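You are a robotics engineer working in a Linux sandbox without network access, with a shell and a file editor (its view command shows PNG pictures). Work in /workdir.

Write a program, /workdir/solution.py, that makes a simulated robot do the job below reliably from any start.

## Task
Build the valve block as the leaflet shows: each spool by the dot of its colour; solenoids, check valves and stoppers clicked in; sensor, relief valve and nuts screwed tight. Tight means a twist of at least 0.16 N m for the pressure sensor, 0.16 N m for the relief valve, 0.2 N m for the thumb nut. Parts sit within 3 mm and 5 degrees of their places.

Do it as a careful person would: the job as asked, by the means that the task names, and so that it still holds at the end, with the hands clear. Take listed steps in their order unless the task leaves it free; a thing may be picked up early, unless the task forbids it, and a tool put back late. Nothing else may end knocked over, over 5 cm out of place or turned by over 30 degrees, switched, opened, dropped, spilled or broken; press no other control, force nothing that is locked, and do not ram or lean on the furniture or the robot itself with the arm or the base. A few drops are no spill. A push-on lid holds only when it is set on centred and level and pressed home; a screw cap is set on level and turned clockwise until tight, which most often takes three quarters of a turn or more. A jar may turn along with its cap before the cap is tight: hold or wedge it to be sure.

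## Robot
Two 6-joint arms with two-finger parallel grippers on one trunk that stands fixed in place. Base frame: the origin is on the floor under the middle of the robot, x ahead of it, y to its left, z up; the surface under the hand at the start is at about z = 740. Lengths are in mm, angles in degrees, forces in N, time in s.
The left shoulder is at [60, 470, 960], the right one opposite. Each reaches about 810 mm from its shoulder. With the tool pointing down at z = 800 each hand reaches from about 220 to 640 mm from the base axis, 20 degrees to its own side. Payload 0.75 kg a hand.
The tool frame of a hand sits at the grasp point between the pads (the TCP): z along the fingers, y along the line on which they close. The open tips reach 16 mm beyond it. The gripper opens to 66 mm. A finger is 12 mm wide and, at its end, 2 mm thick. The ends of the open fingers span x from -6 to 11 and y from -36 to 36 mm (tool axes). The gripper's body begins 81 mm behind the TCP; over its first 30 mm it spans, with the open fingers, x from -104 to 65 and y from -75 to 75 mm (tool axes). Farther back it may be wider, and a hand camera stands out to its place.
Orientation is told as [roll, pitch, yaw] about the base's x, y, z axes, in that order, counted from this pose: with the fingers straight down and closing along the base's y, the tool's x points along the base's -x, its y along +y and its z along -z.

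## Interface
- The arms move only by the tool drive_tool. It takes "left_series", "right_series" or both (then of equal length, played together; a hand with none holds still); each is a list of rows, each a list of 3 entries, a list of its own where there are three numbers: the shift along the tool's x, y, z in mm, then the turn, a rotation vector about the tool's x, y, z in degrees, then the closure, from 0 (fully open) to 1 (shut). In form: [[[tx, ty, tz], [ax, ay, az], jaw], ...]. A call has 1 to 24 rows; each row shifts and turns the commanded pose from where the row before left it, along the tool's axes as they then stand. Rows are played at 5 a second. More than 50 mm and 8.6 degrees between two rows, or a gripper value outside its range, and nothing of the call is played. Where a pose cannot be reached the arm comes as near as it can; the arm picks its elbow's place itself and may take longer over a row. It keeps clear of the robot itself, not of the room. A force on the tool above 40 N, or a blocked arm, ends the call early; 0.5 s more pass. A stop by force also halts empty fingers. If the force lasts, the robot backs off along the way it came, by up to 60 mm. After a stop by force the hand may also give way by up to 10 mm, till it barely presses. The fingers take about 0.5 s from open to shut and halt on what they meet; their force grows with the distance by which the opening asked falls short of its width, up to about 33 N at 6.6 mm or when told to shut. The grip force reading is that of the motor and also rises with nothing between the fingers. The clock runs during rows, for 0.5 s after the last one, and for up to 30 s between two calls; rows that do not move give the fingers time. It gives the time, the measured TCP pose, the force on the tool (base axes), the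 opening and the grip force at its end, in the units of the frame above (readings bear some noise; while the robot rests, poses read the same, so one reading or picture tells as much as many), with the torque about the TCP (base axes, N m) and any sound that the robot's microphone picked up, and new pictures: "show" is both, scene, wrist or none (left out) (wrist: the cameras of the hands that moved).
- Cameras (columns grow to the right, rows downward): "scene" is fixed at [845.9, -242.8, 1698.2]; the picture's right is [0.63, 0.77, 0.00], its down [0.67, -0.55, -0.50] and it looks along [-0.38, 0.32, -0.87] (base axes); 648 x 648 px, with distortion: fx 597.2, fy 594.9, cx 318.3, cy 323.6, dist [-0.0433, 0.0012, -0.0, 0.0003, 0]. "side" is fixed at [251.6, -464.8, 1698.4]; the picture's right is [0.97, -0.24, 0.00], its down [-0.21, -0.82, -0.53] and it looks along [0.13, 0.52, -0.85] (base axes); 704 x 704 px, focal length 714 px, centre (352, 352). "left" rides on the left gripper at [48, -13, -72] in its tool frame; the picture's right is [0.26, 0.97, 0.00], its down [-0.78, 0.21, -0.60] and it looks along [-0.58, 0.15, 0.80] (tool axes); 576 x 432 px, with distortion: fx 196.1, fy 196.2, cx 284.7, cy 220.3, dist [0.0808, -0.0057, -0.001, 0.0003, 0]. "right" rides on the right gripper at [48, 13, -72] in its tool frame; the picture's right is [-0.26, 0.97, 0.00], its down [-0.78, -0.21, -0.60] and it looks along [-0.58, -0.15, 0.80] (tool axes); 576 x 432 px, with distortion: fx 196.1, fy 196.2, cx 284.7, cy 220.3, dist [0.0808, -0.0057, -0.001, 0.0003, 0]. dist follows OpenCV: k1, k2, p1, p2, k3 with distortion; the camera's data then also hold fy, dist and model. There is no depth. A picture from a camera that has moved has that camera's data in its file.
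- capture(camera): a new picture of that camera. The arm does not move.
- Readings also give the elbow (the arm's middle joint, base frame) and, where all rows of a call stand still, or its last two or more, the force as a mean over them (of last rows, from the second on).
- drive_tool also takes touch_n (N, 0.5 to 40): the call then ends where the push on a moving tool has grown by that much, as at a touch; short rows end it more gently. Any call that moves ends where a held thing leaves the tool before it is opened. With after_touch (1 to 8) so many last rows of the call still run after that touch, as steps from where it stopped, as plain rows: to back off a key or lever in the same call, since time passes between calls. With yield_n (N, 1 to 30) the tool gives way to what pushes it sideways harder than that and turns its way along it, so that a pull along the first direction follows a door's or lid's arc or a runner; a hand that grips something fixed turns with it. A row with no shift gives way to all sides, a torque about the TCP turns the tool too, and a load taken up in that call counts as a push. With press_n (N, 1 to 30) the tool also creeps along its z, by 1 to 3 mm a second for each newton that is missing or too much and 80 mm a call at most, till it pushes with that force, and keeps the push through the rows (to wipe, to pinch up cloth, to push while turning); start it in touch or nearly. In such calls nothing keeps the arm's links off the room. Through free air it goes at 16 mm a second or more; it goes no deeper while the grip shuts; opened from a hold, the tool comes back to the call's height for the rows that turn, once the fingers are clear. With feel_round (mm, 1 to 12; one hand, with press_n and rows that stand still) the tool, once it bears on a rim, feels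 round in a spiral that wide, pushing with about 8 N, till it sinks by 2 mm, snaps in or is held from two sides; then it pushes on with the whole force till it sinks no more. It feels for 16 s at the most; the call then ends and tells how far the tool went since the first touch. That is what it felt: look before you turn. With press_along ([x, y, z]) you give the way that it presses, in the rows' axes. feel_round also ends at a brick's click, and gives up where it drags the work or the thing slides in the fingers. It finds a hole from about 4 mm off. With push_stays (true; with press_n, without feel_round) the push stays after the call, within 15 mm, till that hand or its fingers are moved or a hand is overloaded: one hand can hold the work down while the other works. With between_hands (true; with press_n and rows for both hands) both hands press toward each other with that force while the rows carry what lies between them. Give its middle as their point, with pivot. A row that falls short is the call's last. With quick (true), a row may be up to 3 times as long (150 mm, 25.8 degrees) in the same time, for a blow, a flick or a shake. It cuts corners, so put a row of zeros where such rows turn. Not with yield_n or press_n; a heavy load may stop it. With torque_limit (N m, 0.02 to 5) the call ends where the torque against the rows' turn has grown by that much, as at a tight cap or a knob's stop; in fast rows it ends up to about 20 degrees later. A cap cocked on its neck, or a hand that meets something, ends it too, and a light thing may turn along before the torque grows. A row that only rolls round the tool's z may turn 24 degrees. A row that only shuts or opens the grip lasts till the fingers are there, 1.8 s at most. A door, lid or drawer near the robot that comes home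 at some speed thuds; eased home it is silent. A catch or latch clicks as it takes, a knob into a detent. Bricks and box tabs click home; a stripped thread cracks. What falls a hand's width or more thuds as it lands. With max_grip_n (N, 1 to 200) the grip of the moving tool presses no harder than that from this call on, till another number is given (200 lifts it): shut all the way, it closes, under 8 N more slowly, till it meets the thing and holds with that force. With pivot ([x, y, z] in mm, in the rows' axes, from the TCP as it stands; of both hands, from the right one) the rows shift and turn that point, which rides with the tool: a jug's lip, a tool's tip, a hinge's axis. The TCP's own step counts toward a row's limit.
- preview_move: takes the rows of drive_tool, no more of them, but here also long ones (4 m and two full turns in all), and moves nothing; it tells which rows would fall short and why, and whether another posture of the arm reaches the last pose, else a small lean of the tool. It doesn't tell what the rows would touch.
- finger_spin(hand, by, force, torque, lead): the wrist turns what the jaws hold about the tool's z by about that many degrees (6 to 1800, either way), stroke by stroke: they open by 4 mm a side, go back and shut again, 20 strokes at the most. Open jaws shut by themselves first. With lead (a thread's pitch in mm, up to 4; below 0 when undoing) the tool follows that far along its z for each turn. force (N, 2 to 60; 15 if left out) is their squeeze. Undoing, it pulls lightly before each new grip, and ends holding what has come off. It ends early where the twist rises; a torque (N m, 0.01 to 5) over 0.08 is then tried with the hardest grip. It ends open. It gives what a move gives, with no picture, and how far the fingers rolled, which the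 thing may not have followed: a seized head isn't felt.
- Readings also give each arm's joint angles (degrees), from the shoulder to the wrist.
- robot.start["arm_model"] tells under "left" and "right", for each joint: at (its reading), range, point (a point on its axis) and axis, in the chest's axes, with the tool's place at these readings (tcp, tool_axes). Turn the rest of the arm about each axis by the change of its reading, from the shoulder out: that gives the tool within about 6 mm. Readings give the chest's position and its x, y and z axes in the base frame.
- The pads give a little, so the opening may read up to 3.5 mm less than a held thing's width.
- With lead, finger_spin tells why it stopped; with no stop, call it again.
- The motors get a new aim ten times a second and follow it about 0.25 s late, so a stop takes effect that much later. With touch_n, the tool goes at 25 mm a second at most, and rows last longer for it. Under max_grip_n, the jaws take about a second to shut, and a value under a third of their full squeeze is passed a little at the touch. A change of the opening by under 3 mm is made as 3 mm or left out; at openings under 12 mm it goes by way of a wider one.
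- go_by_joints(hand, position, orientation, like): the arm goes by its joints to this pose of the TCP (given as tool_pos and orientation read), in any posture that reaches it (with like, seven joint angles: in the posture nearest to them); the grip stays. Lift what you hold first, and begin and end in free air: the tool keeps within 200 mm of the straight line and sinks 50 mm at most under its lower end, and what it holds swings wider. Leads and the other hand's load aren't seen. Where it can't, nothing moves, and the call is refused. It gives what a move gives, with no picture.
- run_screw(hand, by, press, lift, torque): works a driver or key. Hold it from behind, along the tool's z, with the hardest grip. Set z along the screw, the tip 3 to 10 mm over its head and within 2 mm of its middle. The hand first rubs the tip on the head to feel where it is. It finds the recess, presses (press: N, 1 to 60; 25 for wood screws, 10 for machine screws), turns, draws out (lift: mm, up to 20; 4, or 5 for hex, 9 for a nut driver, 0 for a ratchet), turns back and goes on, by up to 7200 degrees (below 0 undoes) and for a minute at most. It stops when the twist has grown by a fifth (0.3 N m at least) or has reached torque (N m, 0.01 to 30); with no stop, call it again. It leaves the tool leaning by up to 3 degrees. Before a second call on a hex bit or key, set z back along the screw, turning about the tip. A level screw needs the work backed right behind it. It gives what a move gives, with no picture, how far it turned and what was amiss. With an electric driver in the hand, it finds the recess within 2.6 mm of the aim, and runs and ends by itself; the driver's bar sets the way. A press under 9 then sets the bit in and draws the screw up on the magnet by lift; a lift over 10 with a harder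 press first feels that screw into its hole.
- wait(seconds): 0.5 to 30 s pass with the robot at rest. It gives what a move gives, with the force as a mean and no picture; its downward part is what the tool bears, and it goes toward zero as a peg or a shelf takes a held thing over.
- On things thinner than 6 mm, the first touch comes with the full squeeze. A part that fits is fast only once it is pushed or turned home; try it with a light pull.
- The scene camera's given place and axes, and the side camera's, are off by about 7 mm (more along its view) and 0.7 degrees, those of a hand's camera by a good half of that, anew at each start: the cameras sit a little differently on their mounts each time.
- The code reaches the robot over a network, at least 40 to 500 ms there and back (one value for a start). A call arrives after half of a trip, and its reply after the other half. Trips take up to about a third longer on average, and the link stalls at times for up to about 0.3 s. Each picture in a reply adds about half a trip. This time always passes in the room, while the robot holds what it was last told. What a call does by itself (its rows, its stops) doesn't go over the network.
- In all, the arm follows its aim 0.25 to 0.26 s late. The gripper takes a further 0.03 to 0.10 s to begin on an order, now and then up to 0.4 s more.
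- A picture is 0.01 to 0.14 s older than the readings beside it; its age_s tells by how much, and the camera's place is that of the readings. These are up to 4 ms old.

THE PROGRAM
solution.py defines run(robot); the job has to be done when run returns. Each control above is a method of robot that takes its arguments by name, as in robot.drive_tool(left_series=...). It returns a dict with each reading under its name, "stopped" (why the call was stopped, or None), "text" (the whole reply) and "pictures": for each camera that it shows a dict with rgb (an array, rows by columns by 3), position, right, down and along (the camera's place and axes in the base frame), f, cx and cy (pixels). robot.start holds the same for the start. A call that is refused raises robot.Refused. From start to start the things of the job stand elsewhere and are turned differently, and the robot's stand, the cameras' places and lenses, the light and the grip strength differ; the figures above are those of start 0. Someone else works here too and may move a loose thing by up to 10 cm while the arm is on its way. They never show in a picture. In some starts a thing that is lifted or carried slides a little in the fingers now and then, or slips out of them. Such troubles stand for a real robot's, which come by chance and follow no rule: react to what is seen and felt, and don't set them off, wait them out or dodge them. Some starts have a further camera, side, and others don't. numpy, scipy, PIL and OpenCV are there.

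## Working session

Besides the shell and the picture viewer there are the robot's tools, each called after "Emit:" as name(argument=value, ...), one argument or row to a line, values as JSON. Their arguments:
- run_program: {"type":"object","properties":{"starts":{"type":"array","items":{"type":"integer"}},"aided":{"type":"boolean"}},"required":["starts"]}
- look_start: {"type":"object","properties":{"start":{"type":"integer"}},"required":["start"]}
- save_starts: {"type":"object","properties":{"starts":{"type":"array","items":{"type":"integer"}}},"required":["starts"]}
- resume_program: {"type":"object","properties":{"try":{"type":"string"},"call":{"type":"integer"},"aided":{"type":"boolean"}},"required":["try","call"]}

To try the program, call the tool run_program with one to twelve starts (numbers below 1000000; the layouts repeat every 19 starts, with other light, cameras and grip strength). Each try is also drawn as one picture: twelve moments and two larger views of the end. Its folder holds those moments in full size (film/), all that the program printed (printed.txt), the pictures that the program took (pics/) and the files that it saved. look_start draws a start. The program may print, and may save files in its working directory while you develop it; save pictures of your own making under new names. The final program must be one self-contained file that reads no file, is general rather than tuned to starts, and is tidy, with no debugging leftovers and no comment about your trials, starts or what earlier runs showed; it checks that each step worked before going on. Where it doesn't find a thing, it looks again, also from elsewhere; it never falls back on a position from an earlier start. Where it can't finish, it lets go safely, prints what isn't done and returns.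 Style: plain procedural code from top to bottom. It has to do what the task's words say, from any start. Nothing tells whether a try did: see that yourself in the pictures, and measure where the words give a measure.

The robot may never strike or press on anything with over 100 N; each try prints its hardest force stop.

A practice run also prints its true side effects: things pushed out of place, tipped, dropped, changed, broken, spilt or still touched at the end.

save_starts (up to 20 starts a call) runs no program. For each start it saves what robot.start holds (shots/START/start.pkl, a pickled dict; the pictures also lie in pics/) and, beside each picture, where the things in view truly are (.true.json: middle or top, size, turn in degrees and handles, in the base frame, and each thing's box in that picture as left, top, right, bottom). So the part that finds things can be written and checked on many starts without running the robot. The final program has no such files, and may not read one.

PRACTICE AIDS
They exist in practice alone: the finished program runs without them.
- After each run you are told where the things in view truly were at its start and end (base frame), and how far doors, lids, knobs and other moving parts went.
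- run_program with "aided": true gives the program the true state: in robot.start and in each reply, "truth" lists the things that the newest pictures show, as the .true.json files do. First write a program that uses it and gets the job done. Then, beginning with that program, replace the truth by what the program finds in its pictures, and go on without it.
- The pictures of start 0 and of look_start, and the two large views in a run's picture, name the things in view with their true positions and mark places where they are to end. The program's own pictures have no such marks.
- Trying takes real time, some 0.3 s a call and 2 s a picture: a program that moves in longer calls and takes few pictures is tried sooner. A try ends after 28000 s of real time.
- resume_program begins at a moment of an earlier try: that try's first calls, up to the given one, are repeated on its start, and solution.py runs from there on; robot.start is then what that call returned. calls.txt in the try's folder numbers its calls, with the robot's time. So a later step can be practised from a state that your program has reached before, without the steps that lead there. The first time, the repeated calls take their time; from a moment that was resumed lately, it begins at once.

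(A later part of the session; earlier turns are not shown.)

```bash
cd /workdir && ls -la . src dev && wc -l src/* dev/*.py && cat src/00_head.py src/10_geometry.py src/15_world.py
```

```text
.:
total 231220
drwxr-xr-x 10 agent agent      4096 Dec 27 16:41 .
drwxr-xr-x 22 root  root       4096 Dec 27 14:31 ..
-rw-r--r--  1 agent agent  47428018 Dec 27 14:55 V.pkl
-rw-r--r--  1 agent agent  48797774 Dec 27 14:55 V2.pkl
-rw-r--r--  1 agent agent 139189493 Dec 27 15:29 V3.pkl
-rw-r--r--  1 agent agent       300 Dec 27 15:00 build.py
drwxr-xr-x  2 agent agent      4096 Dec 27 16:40 ck
-rw-r--r--  1 agent agent   1044409 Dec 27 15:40 colours.pkl
drwxr-xr-x  3 agent agent      4096 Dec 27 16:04 dev
-rw-r--r--  1 agent agent     56938 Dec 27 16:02 lagrows.pkl
-rw-r--r--  1 agent agent         0 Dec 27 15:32 log.txt
-rw-r--r--  1 agent agent       635 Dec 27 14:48 ls_truth.py
-rw-r--r--  1 agent agent       203 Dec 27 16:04 mk.py
-rw-r--r--  1 agent agent       688 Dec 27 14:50 mont.py
-rw-r--r--  1 agent agent      4038 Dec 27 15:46 o1.txt
-rw-r--r--  1 agent agent      4046 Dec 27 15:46 o2.txt
-rw-r--r--  1 agent agent      1287 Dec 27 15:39 parts0.pkl
drwxr-xr-x  2 agent agent      4096 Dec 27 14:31 pics
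drwxr-xr-x 30 agent agent      4096 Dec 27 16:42 runs
drwxr-xr-x 21 agent agent      4096 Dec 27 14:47 shots
-rw-r--r--  1 agent agent     80531 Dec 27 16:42 solution.py
drwxr-xr-x  2 agent agent      4096 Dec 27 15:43 src
drwxr-xr-x  3 agent agent      4096 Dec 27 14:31 start0
-rw-r--r--  1 agent agent       687 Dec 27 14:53 t1.py
-rw-r--r--  1 agent agent      2081 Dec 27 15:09 t10.py
-rw-r--r--  1 agent agent       541 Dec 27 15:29 t11.py
-rw-r--r--  1 agent agent       525 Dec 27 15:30 t12.py
-rw-r--r--  1 agent agent      1556 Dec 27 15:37 t13.py
-rw-r--r--  1 agent agent       761 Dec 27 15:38 t14.py
-rw-r--r--  1 agent agent      1978 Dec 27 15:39 t15.py
-rw-r--r--  1 agent agent      3047 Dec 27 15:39 t16.py
-rw-r--r--  1 agent agent      1244 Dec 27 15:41 t17.py
-rw-r--r--  1 agent agent      2026 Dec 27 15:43 t18.py
-rw-r--r--  1 agent agent       568 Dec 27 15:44 t19.py
-rw-r--r--  1 agent agent      4606 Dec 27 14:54 t2.py
-rw-r--r--  1 agent agent       835 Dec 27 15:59 t20.py
-rw-r--r--  1 agent agent      1487 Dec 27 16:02 t21.py
-rw-r--r--  1 agent agent      1432 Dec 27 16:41 t22.py
-rw-r--r--  1 agent agent      1828 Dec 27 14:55 t3.py
-rw-r--r--  1 agent agent      1870 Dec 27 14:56 t4.py
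-rw-r--r--  1 agent agent      2111 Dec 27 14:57 t5.py
-rw-r--r--  1 agent agent       753 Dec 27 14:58 t6.py
-rw-r--r--  1 agent agent       334 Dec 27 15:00 t7.py
-rw-r--r--  1 agent agent      1031 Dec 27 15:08 t8.py
-rw-r--r--  1 agent agent      1091 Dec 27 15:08 t9.py
drwxr-xr-x  2 agent agent      4096 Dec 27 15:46 v

dev:
total 148
drwxr-xr-x  3 agent agent  4096 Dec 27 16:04 .
drwxr-xr-x 10 agent agent  4096 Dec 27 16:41 ..
drwxr-xr-x  2 agent agent  4096 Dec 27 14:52 __pycache__
-rw-r--r--  1 agent agent 12985 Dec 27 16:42 _tmp.py
-rw-r--r--  1 agent agent  1327 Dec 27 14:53 cam.py
-rw-r--r--  1 agent agent  2553 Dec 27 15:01 devbase.py
-rw-r--r--  1 agent agent  7151 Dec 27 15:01 e2.py
-rw-r--r--  1 agent agent  6323 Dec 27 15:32 e3.py
-rw-r--r--  1 agent agent  1299 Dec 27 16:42 e4.py
-rw-r--r--  1 agent agent  2209 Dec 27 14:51 kin.py
-rw-r--r--  1 agent agent  2740 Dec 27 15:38 off.py
-rw-r--r--  1 agent agent  1315 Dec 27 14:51 rec.py
-rw-r--r--  1 agent agent 67544 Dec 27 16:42 sol.py
-rw-r--r--  1 agent agent  9130 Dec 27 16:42 x.py

src:
total 92
drwxr-xr-x  2 agent agent  4096 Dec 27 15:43 .
drwxr-xr-x 10 agent agent  4096 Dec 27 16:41 ..
-rw-r--r--  1 agent agent  5132 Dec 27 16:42 00_head.py
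-rw-r--r--  1 agent agent  5714 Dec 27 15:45 10_geometry.py
-rw-r--r--  1 agent agent  6228 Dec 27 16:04 15_world.py
-rw-r--r--  1 agent agent  8594 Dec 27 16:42 20_motion.py
-rw-r--r--  1 agent agent 13047 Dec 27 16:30 30_fixtures.py
-rw-r--r--  1 agent agent  6767 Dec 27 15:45 35_bench.py
-rw-r--r--  1 agent agent 22064 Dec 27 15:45 40_parts.py
    91 src/00_head.py
   151 src/10_geometry.py
   132 src/15_world.py
   189 src/20_motion.py
   250 src/30_fixtures.py
   117 src/35_bench.py
   400 src/40_parts.py
   180 dev/_tmp.py
    22 dev/cam.py
    43 dev/devbase.py
   105 dev/e2.py
   104 dev/e3.py
    16 dev/e4.py
    42 dev/kin.py
    50 dev/off.py
    27 dev/rec.py
  1328 dev/sol.py
   118 dev/x.py
  3365 total
"""Builds the valve block."""
import cv2
import numpy as np
from scipy import ndimage
from scipy.spatial.transform import Rotation

cv2.setNumThreads(1)

# ---------------------------------------------------------------- the robot

UP = np.array([0.0, 0.0, 1.0])
SIDE = {"left": 1, "right": -1}
UPPER_ARM = np.array([59.55, 0.0, 300.0])
FOREARM = 300.0
HAND_LENGTH = 200.0
FLANGE = np.array([[0.0, 0, 1], [0, 1, 0], [-1, 0, 0]])
TOOL_DOWN = np.diag([-1.0, 1, -1])
JOINT_LOW = np.array([-100.0, -70, 17, -125, 16, -168])
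JOINT_HIGH = np.array([100.0, 67, 165, 125, 122, 168])
# Reading minus order of each joint while it is led upward (first row) or downward; refined as the arm moves.
LAG = np.array([[-0.35, 0.3, 0.2, -0.25, -0.1, -0.4], [0.35, 1.7, 1.1, 0.25, 0.3, 0.4]])
COMPLIANCE = np.array([0.29, 0.27, 0.29, 0.57, 0.57, 2.5])  # degrees per N m
GRIP_POINT = np.array([3.0, 0.0, 9.0])
FULL_OPENING = 66.0
MOUNT_PLACE = {"left": np.array([48.4, -12.9, -71.8]), "right": np.array([48.4, 12.9, -72.2])}
MOUNT_AXES = {hand: np.array([[0.2562 * s, -0.7759, -0.5766], [0.9666, 0.2053 * s, 0.1532 * s], [0.0, -0.5965, 0.8026]])
              for hand, s in SIDE.items()}
# A finger's cross sections along the tool's z: z, least x, greatest x, thickness.
FINGER = np.array([[-75, -30, 28, 28], [-50, -28, 28, 26], [-25, -17.5, 20.5, 20], [0, -7, 13, 9], [16, -1, 8.5, 2]], float)
# Boxes of the gripper's body in the tool frame; the second is the camera of the right hand.
BODY = (((-38, -77, -107), (27, 77, -73)), ((36, -14, -104), (70, 40, -66)), ((-120, -27, -142), (-40, 27, -88)),
        ((-38, -38, -235), (38, 38, -107)))

# ---------------------------------------------------------------- the fixtures

TABLE_Z = 740.0
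BORE_X, DOT_X, PORT_X = 22.0, 2.0, -28.0
BORE_Y = (66.0, 22.0, -22.0, -66.0)
STUD_Y = (96.0, -96.0)
# Round marks on the top face of each fixture: x, y and radius, from the middle of that face.
FIXTURES = {
    "block": {"top": 57.0, "half": (48.0, 110.0), "marks": np.array(
        [(DOT_X, y, 4.9) for y in BORE_Y] + [(BORE_X, y, 11.95) for y in BORE_Y]
        + [(PORT_X, y, r) for y, r in ((90, 9.6), (54, 6.1), (18, 8.75), (-18, 8.75), (-54, 6.1), (-90, 7.45))])},
    "long tray": {"top": 17.0, "half": (58.0, 120.0), "marks": np.array(
        [(-32, y, r) for y, r in ((100, 9.5), (50, 6.1), (0, 6.4), (-50, 8.4), (-100, 8.3))] + [(30, 90, 9.4)], float)},
    "short tray": {"top": 17.0, "half": (58.0, 110.0), "marks": np.array(
        [(-30, y, 8.35) for y in (87, 29, -29, -87)] + [(30, y, 11.6) for y in (87, 29, -29, -87)], float)},
}
PLATE_HALF, PLATE_TOP = (65.0, 150.0), 12.0
STUD_SHOULDER, STUD_HEIGHT = 39.5, 62.0
LEAFLET_HALF, LEAFLET_LEAN, LEAFLET_HEIGHT, LEAFLET_DEPTH = 211.0, 152.0, 264.0, 190.0

# ---------------------------------------------------------------- the parts

# Colours after white balance: middle and spread of log(R/G) and of log(B/G), range of the log brightness.
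MAT_RGB = np.array([88.0, 112.0, 104.0])
COLOURS = {
    "mat": (-0.22, 0.045, -0.07, 0.035, 3.9, 5.2), "tray": (0.02, 0.04, -0.07, 0.045, 3.9, 5.6),
    "steel": (-0.04, 0.07, -0.01, 0.04, 4.1, 5.7), "black": (-0.01, 0.06, 0.0, 0.045, 2.5, 4.4),
    "blue": (-0.42, 0.14, 0.6, 0.16, 4.2, 5.6), "red": (0.9, 0.25, 0.04, 0.08, 4.6, 5.5),
    "plum": (0.8, 0.25, 0.04, 0.08, 4.25, 5.2), "orange": (0.55, 0.09, -0.6, 0.17, 4.7, 5.6),
    "brass": (0.11, 0.11, -0.6, 0.25, 4.25, 5.6), "yellow": (0.14, 0.07, -1.0, 0.3, 4.5, 5.6),
    "hole": (0.6, 0.5, -0.3, 0.35, 2.5, 4.1),
}
CLASSES = tuple(COLOURS)
# Each part is a stack of cylinders from its lower end up: (height of the cylinder's top, radius, colour).
# The holes are the radii of the openings in its lower and upper end.
SPOOL = ((9, 8, "steel"), (16, 4.5, "steel"), (26, 8, "steel"), (34, 4.5, "steel"))
SHAPES = {
    "red spool": {"stack": SPOOL + ((48, 6.5, "red"),), "holes": (0, 0)},
    "blue spool": {"stack": SPOOL + ((48, 6.5, "blue"),), "holes": (0, 0)},
    "solenoid": {"stack": ((7, 11.5, "brass"), (12, 14, "brass"), (49, 14, "black"), (64, 8, "orange")), "holes": (7, 0)},
    "strap": {"stack": ((216, 15, "blue"),), "holes": (0, 0)},
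    "nut": {"stack": ((9, 8.5, "brass"), (12, 11, "brass"), (26, 13, "brass")), "holes": (4.5, 4.5)},
    "strainer": {"stack": ((2.5, 8, "brass"), (21, 7.5, "steel"), (25, 9, "yellow"), (47, 4.5, "yellow")), "holes": (0, 0)},
    "sensor": {"stack": ((8, 8, "steel"), (17, 12.5, "steel"), (26, 11.5, "steel"), (47, 12, "black"), (54, 6.5, "black")),
               "holes": (5, 0)},
    "relief valve": {"stack": ((20, 6, "steel"), (29, 10, "brass"), (41, 7, "brass"), (58, 13.5, "blue")), "holes": (0, 0)},
    "check valve": {"stack": ((18, 5.7, "steel"), (30, 8.5, "brass")), "holes": (0, 0)},
    "stopper": {"stack": ((8, 8.3, "plum"), (10, 10.5, "plum"), (21.5, 7.2, "plum")), "holes": (0, 5.3)},
}
STRAP_THICKNESS = 8.0
STRAP_HOLES = [(y, 8.8) for y in BORE_Y] + [(y, 4.7) for y in STUD_Y]
COUNTS = {"red spool": 2, "blue spool": 2, "solenoid": 4, "strap": 1, "nut": 2, "strainer": 1, "sensor": 1,
          "relief valve": 1, "check valve": 2, "stopper": 2}

ARM = {}
STATE = {}


# ---------------------------------------------------------------- geometry

def unit(v):
    v = np.asarray(v, float)
    return v / np.maximum(np.linalg.norm(v, axis=-1, keepdims=True), 1e-12)


def about(axis, degrees):
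    """Rotation matrices about the coordinate axis 0, 1 or 2."""
    a = np.radians(np.asarray(degrees, float))
    i, j = (axis + 1) % 3, (axis + 2) % 3
    m = np.zeros(a.shape + (3, 3))
    m[..., axis, axis] = 1
    m[..., i, i] = m[..., j, j] = np.cos(a)
    m[..., j, i] = np.sin(a)
    m[..., i, j] = -np.sin(a)
    return m


def turn(vector):
    """Rotation matrices of rotation vectors in degrees."""
    return Rotation.from_rotvec(np.array(vector, float), degrees=True).as_matrix()


def turn_vector(matrix):
    return Rotation.from_matrix(matrix).as_rotvec(degrees=True)


def back(matrix):
    return np.swapaxes(matrix, -1, -2)


def apply(matrix, vector):
    return (matrix @ np.asarray(vector, float)[..., None])[..., 0]


def cross(a, b):
    return a[..., [1, 2, 0]] * b[..., [2, 0, 1]] - a[..., [2, 0, 1]] * b[..., [1, 2, 0]]


def square_to(axis):
    """Two unit vectors square to an axis and to each other."""
    u = unit(cross(axis, UP if abs(axis[2]) < 0.9 else np.array([1.0, 0, 0])))
    return u, cross(axis, u)


def angle_between(a, b):
    return np.degrees(np.arccos(np.clip(np.sum(unit(a) * unit(b), -1), -1, 1)))


def tool_axes(yaw, pitch=0.0):
    return about(2, yaw) @ about(1, pitch) @ TOOL_DOWN


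# ---------------------------------------------------------------- arm kinematics

def arm_points(hand, q):
    """Elbow, wrist, TCP and tool axes at the joint angles q (any number of postures)."""
    q = np.asarray(q, float)
    s = -SIDE[hand]
    m = about(2, s * q[..., 0]) @ about(1, q[..., 1])
    elbow = STATE["shoulder"][hand] + m @ UPPER_ARM
    m = m @ about(1, q[..., 2] - 90)
    wrist = elbow + m[..., 0] * FOREARM
    m = m @ about(0, s * q[..., 3]) @ about(1, q[..., 4]) @ about(0, s * q[..., 5])
    return elbow, wrist, wrist + m[..., 0] * HAND_LENGTH, m @ FLANGE


def tool_pose(hand, q):
    return arm_points(hand, q)[2:]


def posture(hand, p, axes):
    """Joint angles that give a tool pose, NaN where it lies out of reach."""
    s = -SIDE[hand]
    w = p - HAND_LENGTH * axes[..., 2] - STATE["shoulder"][hand]
    swing = np.degrees(np.arctan2(w[..., 1], w[..., 0]))
    out, up = np.hypot(w[..., 0], w[..., 1]), w[..., 2]
    far, upper = np.hypot(out, up), np.linalg.norm(UPPER_ARM)
    cosine = (upper ** 2 + far ** 2 - FOREARM ** 2) / (2 * upper * far)
    lean = np.arctan2(out, up) - np.arccos(np.where(np.abs(cosine) <= 1, cosine, np.nan))
    droop = np.degrees(np.arctan2(upper * np.cos(lean) - up, out - upper * np.sin(lean)))
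    shoulder = np.degrees(lean - np.arctan2(UPPER_ARM[0], UPPER_ARM[2]))
    m = back(about(2, swing) @ about(1, droop)) @ axes @ FLANGE.T
    return np.stack([s * swing, shoulder, droop - shoulder + 90,
                     s * np.degrees(np.arctan2(m[..., 1, 0], -m[..., 2, 0])),
                     np.degrees(np.arccos(np.clip(m[..., 0, 0], -1, 1))),
                     s * np.degrees(np.arctan2(m[..., 0, 1], m[..., 0, 2]))], -1)


def slack(hand, q):
    """Degrees left to the nearest limit of the usable joint range; negative outside of it."""
    read = q - ARM[hand]["error"][:6]
    room = np.minimum(np.minimum(read, q) - JOINT_LOW, JOINT_HIGH - read).min(-1)
    return np.where(np.isnan(room), -999.0, room)


def camera_pose(hand, read, error):
    """Where a hand's camera truly is, given joint readings and the arm's error terms."""
    p, axes = tool_pose(hand, read + error[..., :6])
    return (p + apply(axes, MOUNT_PLACE[hand] + error[..., 6:9]),
            axes @ turn(error[..., 9:12]) @ MOUNT_AXES[hand])


# ---------------------------------------------------------------- cameras

def pixels(view, c):
    """Pixel of points given in the camera's own axes."""
    depth = np.maximum(np.maximum(c[..., 2], 1e-3), 0.33 * (np.abs(c[..., 0]) + np.abs(c[..., 1])))
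    x, y = c[..., 0] / depth, c[..., 1] / depth
    r = x * x + y * y
    k1, k2, p1, p2 = view["dist"][:4].tolist()
    gain = 1 + (k1 + k2 * r) * r + 2 * (p1 * y + p2 * x)
    return np.stack([x * gain + p2 * r, y * gain + p1 * r], -1) * view["f"] + view["centre"]


def project(view, points):
    return pixels(view, (points - view["p"]) @ view["axes"])


def rays(view, uv):
    """Unit directions in the base frame of the lines of sight through pixels."""
    wanted = (np.asarray(uv, float) - view["centre"]) / view["f"]
    c = np.concatenate([wanted, np.ones(wanted.shape[:-1] + (1,))], -1)
    for _ in range(7):
        miss = (pixels(view, c) - view["centre"]) / view["f"] - wanted
        c[..., :2] -= miss / (1 + 2 * view["dist"][0] * (c[..., :2] ** 2).sum(-1, keepdims=True))
    return unit(c) @ view["axes"].T


def on_level(view, uv, z):
    """Where the lines of sight through pixels meet the height z."""
    d = rays(view, uv)
    return view["p"] + d * ((z - view["p"][2]) / np.minimum(d[..., 2], -1e-3))[..., None]


def sample(image, uv, border=0):
    """Interpolated values of an image at any array of pixels."""
    count = uv.size // 2
    grid = np.zeros((count // 1024 + 1, 1024, 2), np.float32)
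    grid.reshape(-1, 2)[:count] = uv.reshape(-1, 2)
    values = cv2.remap(image, grid, None, cv2.INTER_LINEAR, borderValue=(border,) * 4)
    return values.reshape((-1,) + image.shape[2:])[:count].reshape(uv.shape[:-1] + image.shape[2:])


def in_picture(view, uv, margin=0):
    height, width = view["rgb"].shape[:2]
    return ((uv[..., 0] >= margin) & (uv[..., 0] <= width - 1 - margin)
            & (uv[..., 1] >= margin) & (uv[..., 1] <= height - 1 - margin))


# ---------------------------------------------------------------- what is in the way

CELL = 2.0
CORNER = np.array([60.0, -1000.0])
CELLS = (460, 1000)
MARGINS = (0.0, 1.5, 3.0, 5.0, 8.0, 12.0, 18.0)


def on_fixture(name, points):
    """Base-frame places of points given from the middle of a fixture's top face."""
    pose = STATE["fixture"][name]
    return pose[:3] + np.asarray(points, float) @ about(2, pose[3]).T


def ring(count):
    a = np.arange(count) * 2 * np.pi / count
    return np.stack([np.cos(a), np.sin(a), 0 * a], 1)


def fixed_boxes():
    """The fixtures as boxes on the table: pose of the top face's middle, half sizes, colour."""
    block = STATE["fixture"]["block"]
    boxes = [(np.array([block[0], block[1], TABLE_Z + PLATE_TOP, block[3]]), PLATE_HALF, "black")]
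    boxes += [(pose, FIXTURES[name]["half"], "steel" if name == "block" else "tray") for name, pose in STATE["fixture"].items()]
    for y in STUD_Y:
        for height, radius in ((STUD_SHOULDER, 6.5), (STUD_HEIGHT, 3.7)):
            boxes.append((np.append(on_fixture("block", [BORE_X, y, height]), block[3]), (radius, radius), "steel"))
    if "rest" in STATE:
        rest = STATE["rest"]
        boxes.append((rest + [0, 0, -9, 0], (21.0, 66.0), "tray"))
        for y in (43, -43):
            boxes.append((rest + np.append(about(2, rest[3]) @ [0, y, 0], 0), (21.0, 5.0), "tray"))
    return boxes


def patch(centre, reach):
    """The cells of the height map round a place, as slices, with their middles."""
    low = np.clip(((centre[:2] - reach - CORNER) / CELL).astype(int), 0, CELLS)
    high = np.clip(((centre[:2] + reach - CORNER) / CELL).astype(int) + 2, 0, CELLS)
    cells = np.stack(np.meshgrid(np.arange(low[0], high[0]), np.arange(low[1], high[1]), indexing="ij"), -1)
    return (slice(low[0], high[0]), slice(low[1], high[1])), CORNER + cells * CELL


def height_map():
    heights = np.full(CELLS, TABLE_Z, np.float32)
    for pose, half, _ in fixed_boxes():
        cells, xy = patch(pose, np.hypot(*half))
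        inside = (np.abs((xy - pose[:2]) @ about(2, pose[3])[:2, :2]) <= half).all(-1)
        heights[cells] = np.maximum(heights[cells], np.where(inside, pose[2], 0))
    leaflet = STATE.get("leaflet")
    if leaflet is None:
        behind = CORNER[0] + np.arange(CELLS[0]) * CELL - STATE["fixture"]["block"][0] - 140
        return np.maximum(heights, TABLE_Z + np.clip(behind * LEAFLET_HEIGHT / LEAFLET_LEAN, 0, LEAFLET_HEIGHT)[:, None])
    cells, xy = patch(leaflet, 320)
    local = (xy - leaflet[:2]) @ about(2, leaflet[2])[:2, :2]
    inside = (np.abs(local[..., 1]) < LEAFLET_HALF + 6) & (local[..., 0] < LEAFLET_DEPTH + 6)
    slope = np.clip((local[..., 0] + 6) * LEAFLET_HEIGHT / LEAFLET_LEAN, 0, LEAFLET_HEIGHT)
    heights[cells] = np.maximum(heights[cells], TABLE_Z + slope * inside)
    return heights


def obstacles(without=None):
    """The grown height maps of the fixtures and of all parts but one."""
    heights = STATE["heights"].copy()
    for part in STATE["loose"] + STATE["fitted"]:
        if part is not without:
            cells, xy = patch(part["p"], half_length(part["kind"]) + 12)
            above = np.concatenate([xy, np.full(xy.shape[:2] + (1,), 1000.0)], -1)
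            heights[cells] = np.maximum(heights[cells], 1000 - cast(part, above, -UP + 0 * above)[0])
    return grown(heights)


def height_at(heights, points):
    """The values of a map at the cells under some points."""
    row, column = (((points[..., k] - CORNER[k]) / CELL + 0.5).astype(np.int32) for k in (0, 1))
    return heights.reshape((-1,) + heights.shape[2:]).take(row * CELLS[1] + column, 0, mode="clip")


def in_sight(heights, points, eye):
    """Tells for each point whether the line to an eye passes over everything in a height map."""
    way = unit(eye - points)
    line = points[..., None, :] + way[..., None, :] * np.geomspace(8, 400, 24)[:, None]
    return ((line[..., 2] > height_at(heights, line)) | (line[..., 2] > eye[2])).all(-1)


def grown(heights):
    """The height map grown by each of the margins."""
    maps = []
    for margin in MARGINS:
        cells = int(round(margin / CELL + 0.1))
        disc = cv2.getStructuringElement(cv2.MORPH_ELLIPSE, (2 * cells + 1,) * 2)
        maps.append(cv2.dilate(heights.astype(np.float32), disc) + np.float32(0.5 * margin))
    return np.stack(maps, -1)


def clearance(maps, points):
    """The margin that each set of points keeps from everything in the maps; negative in a collision."""
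    clear = (points[..., 2, None] > height_at(maps, points)).all(-2).sum(-1)
    return np.array((-1.0,) + MARGINS)[clear]


def finger_points(opening):
    """Points on both fingers in the tool frame."""
    points = []
    for z in (16, 12, 8, 4, 0, -6, -12, -18, -25, -33, -42, -52, -63, -75):
        low, high, thick = (np.interp(z, FINGER[:, 0], FINGER[:, k]) for k in (1, 2, 3))
        middle = (low + high) / 2
        outer = [(middle + (x - middle) * 0.8, thick) for x in (low, middle, high)]
        points += [(x, opening / 2 + y, z) for x, y in [(low, 0), (high, 0)] + outer]
    return np.array([np.array(points) * [1, side, 1] for side in (1, -1)])


def body_points(hand):
    if "body" not in ARM[hand]:
        points = []
        for low, high in BODY:
            axes = [np.linspace(a, b, int((b - a) / 19) + 2) for a, b in zip(low, high)]
            grid = np.stack(np.meshgrid(*axes), -1).reshape(-1, 3)
            points.append(grid[((grid == low) | (grid == high)).any(1)])
        ARM[hand]["body"] = np.concatenate(points) * [1, -SIDE[hand], 1]
    return ARM[hand]["body"]


def arm_clearance(hand, maps, q, extra):
    """Clearance of the gripper's body, the forearm and further points in the tool frame, at many postures."""
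    elbow, wrist, p, axes = (a.astype(np.float32) for a in arm_points(hand, q))
    tool = np.concatenate([body_points(hand), extra.reshape(-1, 3)]).astype(np.float32)
    forearm = wrist[:, None] + (elbow - wrist)[:, None] * np.linspace(0, 1, 9, dtype=np.float32)[:, None]
    forearm = (forearm[:, :, None] + (ring(4) * 30 - UP * 35).astype(np.float32)).reshape(len(q), -1, 3)
    return clearance(maps, np.concatenate([p[:, None] + tool @ back(axes), forearm], 1))
```

```bash
cd /workdir && cat src/20_motion.py
```

```text
# ---------------------------------------------------------------- moving

class Trouble(Exception):
    """A step did not go as planned."""


def take_readings(reply):
    for hand, arm in ARM.items():
        if hand + "_joint angles" not in reply:
            continue
        read = np.delete(np.array(reply[hand + "_joint angles"], float), 2)
        roll, pitch, yaw = reply[hand + "_orientation"]
        axes = about(2, yaw) @ about(1, pitch) @ about(0, roll) @ TOOL_DOWN
        solved = posture(hand, np.array(reply[hand + "_tool_pos"], float), axes)
        arm["read"] = (read + solved) / 2 if np.abs(solved - read).max() < 0.4 else read
        arm["width"] = float(reply[hand + "_width"])
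        arm["force"] = np.array(reply[hand + "_wrist_force"], float)
        arm["torque"] = np.array(reply[hand + "_wrist_torque"], float)
    STATE["time"] = reply.get("time", STATE.get("time", 0.0))
    return reply


def call(control, **arguments):
    return take_readings(getattr(STATE["robot"], control)(**arguments))


def joints_now(hand):
    return ARM[hand]["read"] + ARM[hand]["error"][:6]


def pose_now(hand):
    return tool_pose(hand, joints_now(hand))


def closure(opening):
    return float(np.clip(1 - opening / FULL_OPENING, 0, 1))


def still_rows(hand, count):
    return [[[0.0, 0.0, 0.0], [0.0, 0.0, 0.0], ARM[hand]["jaw"]]] * count


def rows_through(hand, orders):
    """Rows that lead the commanded pose through joint orders. They are rounded as the robot rounds them."""
    rows, last = [], ARM[hand]["order"]
    p, axes = tool_pose(hand, last)
    for order in orders:
        share = np.linspace(0, 1, 25)
        places, frames_on_way = tool_pose(hand, last + share[:, None] * (order - last))
        steps = np.maximum(np.linalg.norm(np.diff(places, axis=0), axis=1) / 46,
                           np.linalg.norm(turn_vector(back(frames_on_way[:-1]) @ frames_on_way[1:]), axis=1) / 7.9)
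        gone = np.append(0, np.cumsum(steps + 1e-9))
        share = np.interp(np.linspace(0, gone[-1], int(gone[-1]) + 2)[1:], gone, share)
        for place, frame in zip(*tool_pose(hand, last + share[:, None] * (order - last))):
            shift, twist = (axes.T @ (place - p)).round(1), turn_vector(axes.T @ frame).round(2)
            rows.append([shift.tolist(), twist.tolist(), ARM[hand]["jaw"]])
            p, axes = p + axes @ shift, axes @ turn(twist)
        last = order
    exact = posture(hand, p, axes)
    ARM[hand]["order"] = exact if np.abs(exact - last).max() < 0.5 else last.copy()
    return rows


def play(hand, orders, rest=0, show="none", **options):
    """Drives through joint orders, then rests for some rows. Ends at the first stop."""
    rows = rows_through(hand, orders) + still_rows(hand, rest)
    for first in range(0, len(rows), 24):
        last = first + 24 >= len(rows)
        reply = call("drive_tool", **{hand + "_series": rows[first:first + 24]}, show=show if last else "none", **options)
        if reply["stopped"]:
            ARM[hand].update(order=ARM[hand]["read"].copy(), aim=joints_now(hand), way=np.zeros(6))
            break
    return reply


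def set_order(hand, order):
    """Gives the arm a joint order outright, so that the commanded pose is known again."""
    p, axes = tool_pose(hand, order)
    p, angles = p.round(1), Rotation.from_matrix(axes @ TOOL_DOWN).as_euler("xyz", degrees=True).round(1)
    ARM[hand]["order"] = posture(hand, p, Rotation.from_euler("xyz", angles, degrees=True).as_matrix() @ TOOL_DOWN)
    reply = call("go_by_joints", hand=hand, position=p.tolist(), orientation=angles.tolist(), like=np.insert(order, 2, 0).tolist())
    ARM[hand].update(aim=joints_now(hand), way=np.zeros(6))
    return reply


def set_opening(hand, opening, rows=2, **options):
    ARM[hand]["jaw"] = closure(opening)
    return play(hand, [], rows, **options)


def give(hand, q, push):
    """How far the joints give way under a downward push of the fingertips with so many newtons."""
    p, axes = tool_pose(hand, q + np.vstack([np.zeros(6), np.eye(6) * 0.01]))
    height = (p + axes @ GRIP_POINT)[:, 2]
    return COMPLIANCE * push * (height[1:] - height[0]) / np.radians(0.01) / 1000


def steer(hand, path, rest=0, push=0.0, **options):
    """Follows postures. Each joint's order runs ahead by the lag that it has in its direction and by what it gives under a push."""
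    arm, orders = ARM[hand], []
    arm["way"] = arm["way"] * (np.abs(np.array(path) - arm["aim"]).max(0) > 0.06)
    for q in path:
        moves = ((q - arm["aim"]) * arm["way"] > 0) | (np.abs(q - arm["aim"]) > 0.06)
        arm["way"] = np.where(moves, np.sign(q - arm["aim"]), arm["way"])
        arm["aim"] = np.where(moves, q, arm["aim"])
        orders.append(arm["aim"] - arm["error"][:6] - arm["lag"].mean(0) + arm["way"] * (arm["lag"][1] - arm["lag"][0]) / 2)
    if np.any(push):
        orders = [order - give(hand, q, force) for order, q, force in zip(orders, path, np.broadcast_to(push, len(path)))]
    return play(hand, orders, rest, **options)


def learn_lag(hand, gain):
    """Takes over the lag that the joints show after a move through free air."""
    arm = ARM[hand]
    change = gain * np.clip(joints_now(hand) - arm["aim"], -1.0, 1.0)
    arm["lag"] += change * np.array([np.where(arm["way"] > 0, 1, 0.2), np.where(arm["way"] < 0, 1, 0.2)])
    arm["lag"] += np.maximum(0.1 - arm["lag"][1] + arm["lag"][0], 0) * [[-0.5], [0.5]]


def relax(hand, **options):
    """Takes the strain off the arm where it stands."""
    ARM[hand].update(aim=joints_now(hand), way=np.zeros(6))
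    return steer(hand, [joints_now(hand)], **options)


def postures(hand, p, axes):
    path = posture(hand, p, axes)
    if np.isnan(path).any():
        raise Trouble("the way leads out of reach")
    return path


def glide(hand, p, axes, step, **options):
    """Goes straight to a tool pose, by so many mm or degrees a row."""
    start = tool_pose(hand, ARM[hand]["aim"])
    twist = turn_vector(axes @ start[1].T)
    count = int(max(np.linalg.norm(p - start[0]), np.linalg.norm(twist)) / step - 0.1) + 1
    share = np.arange(1, count + 1)[:, None] / count
    return steer(hand, postures(hand, start[0] + share * (p - start[0]), turn(share * twist) @ start[1]), **options)


def home_in(hand, p, axes, point, tolerance):
    """Comes down to a tool pose, again and again, till the joints' lag is known so well that a point of the tool hits its place."""
    heights = np.array([21.5, 13.5, 7.5, 3.5, 1.5, 0.5, 0.0])
    path = postures(hand, p + UP * heights[:, None], axes)
    way = np.where(path[-1] - path[-3] < -1e-3, -1.0, 1.0)
    path -= way * np.maximum([0.7, 0.7, 0.7, 1.2, 1.2, 1.2] - (path[-1] - path[0]) * way, 0) * heights[:, None] / heights[0]
    for attempt in range(6):
        raised = (path[0] - path[-1]) * (0.25 if attempt == 0 else 0)
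        if attempt:
            steer(hand, path[[3, 2, 1, 0]])
            learn_lag(hand, 0.8 / attempt)
        else:
            steer(hand, [path[0] + 2 * raised])
        steer(hand, path[1:] + raised)
        now = pose_now(hand)
        miss = now[0] + now[1] @ point - p - axes @ point
        if attempt and np.linalg.norm(miss * [1, 1, 0.4]) < tolerance * (0.85 + 0.15 * attempt):
            break
        learn_lag(hand, (1.0, 0.7, 0.5, 0.5, 0.5, 0)[attempt])


def held_points(hand):
    held = ARM[hand]["held"]
    return np.zeros((0, 3)) if held is None else hull_points(held)[::4]


def travel(hand, goal, maps, rest=0, show="none"):
    """Goes to a posture through free air, over everything in the maps."""
    start = joints_now(hand)
    extra = np.vstack([finger_points(ARM[hand]["width"])[:, ::3].reshape(-1, 3), held_points(hand)])
    best = (-np.inf, None)
    for lift in (0, 5, 10, 16, 24, 34):
        raised = [np.maximum(q - [0, lift, 0, 0, 0, 0], np.minimum(q, JOINT_LOW + 3)) for q in (start, goal)]
        corners = [start] + raised * (lift > 0) + [goal]
        path = np.vstack([np.linspace(a, b, int(np.abs(b - a).max() / 2.5) + 3)[1:] for a, b in zip(corners, corners[1:])])
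        places = tool_pose(hand, path)[0]
        from_ends = np.minimum(*(np.linalg.norm(places - tool_pose(hand, q)[0], axis=1) for q in (start, goal)))
        room = (arm_clearance(hand, maps, path, extra) - np.minimum(0.4 * from_ends, MARGINS[-1])).min()
        if room > best[0]:
            best = (room, corners[1:])
        if room >= 0:
            break
    reply = steer(hand, best[1], rest, show=show)
    if reply["stopped"]:
        raise Trouble("the arm was stopped on its way: " + str(reply["stopped"]))
    return reply
```

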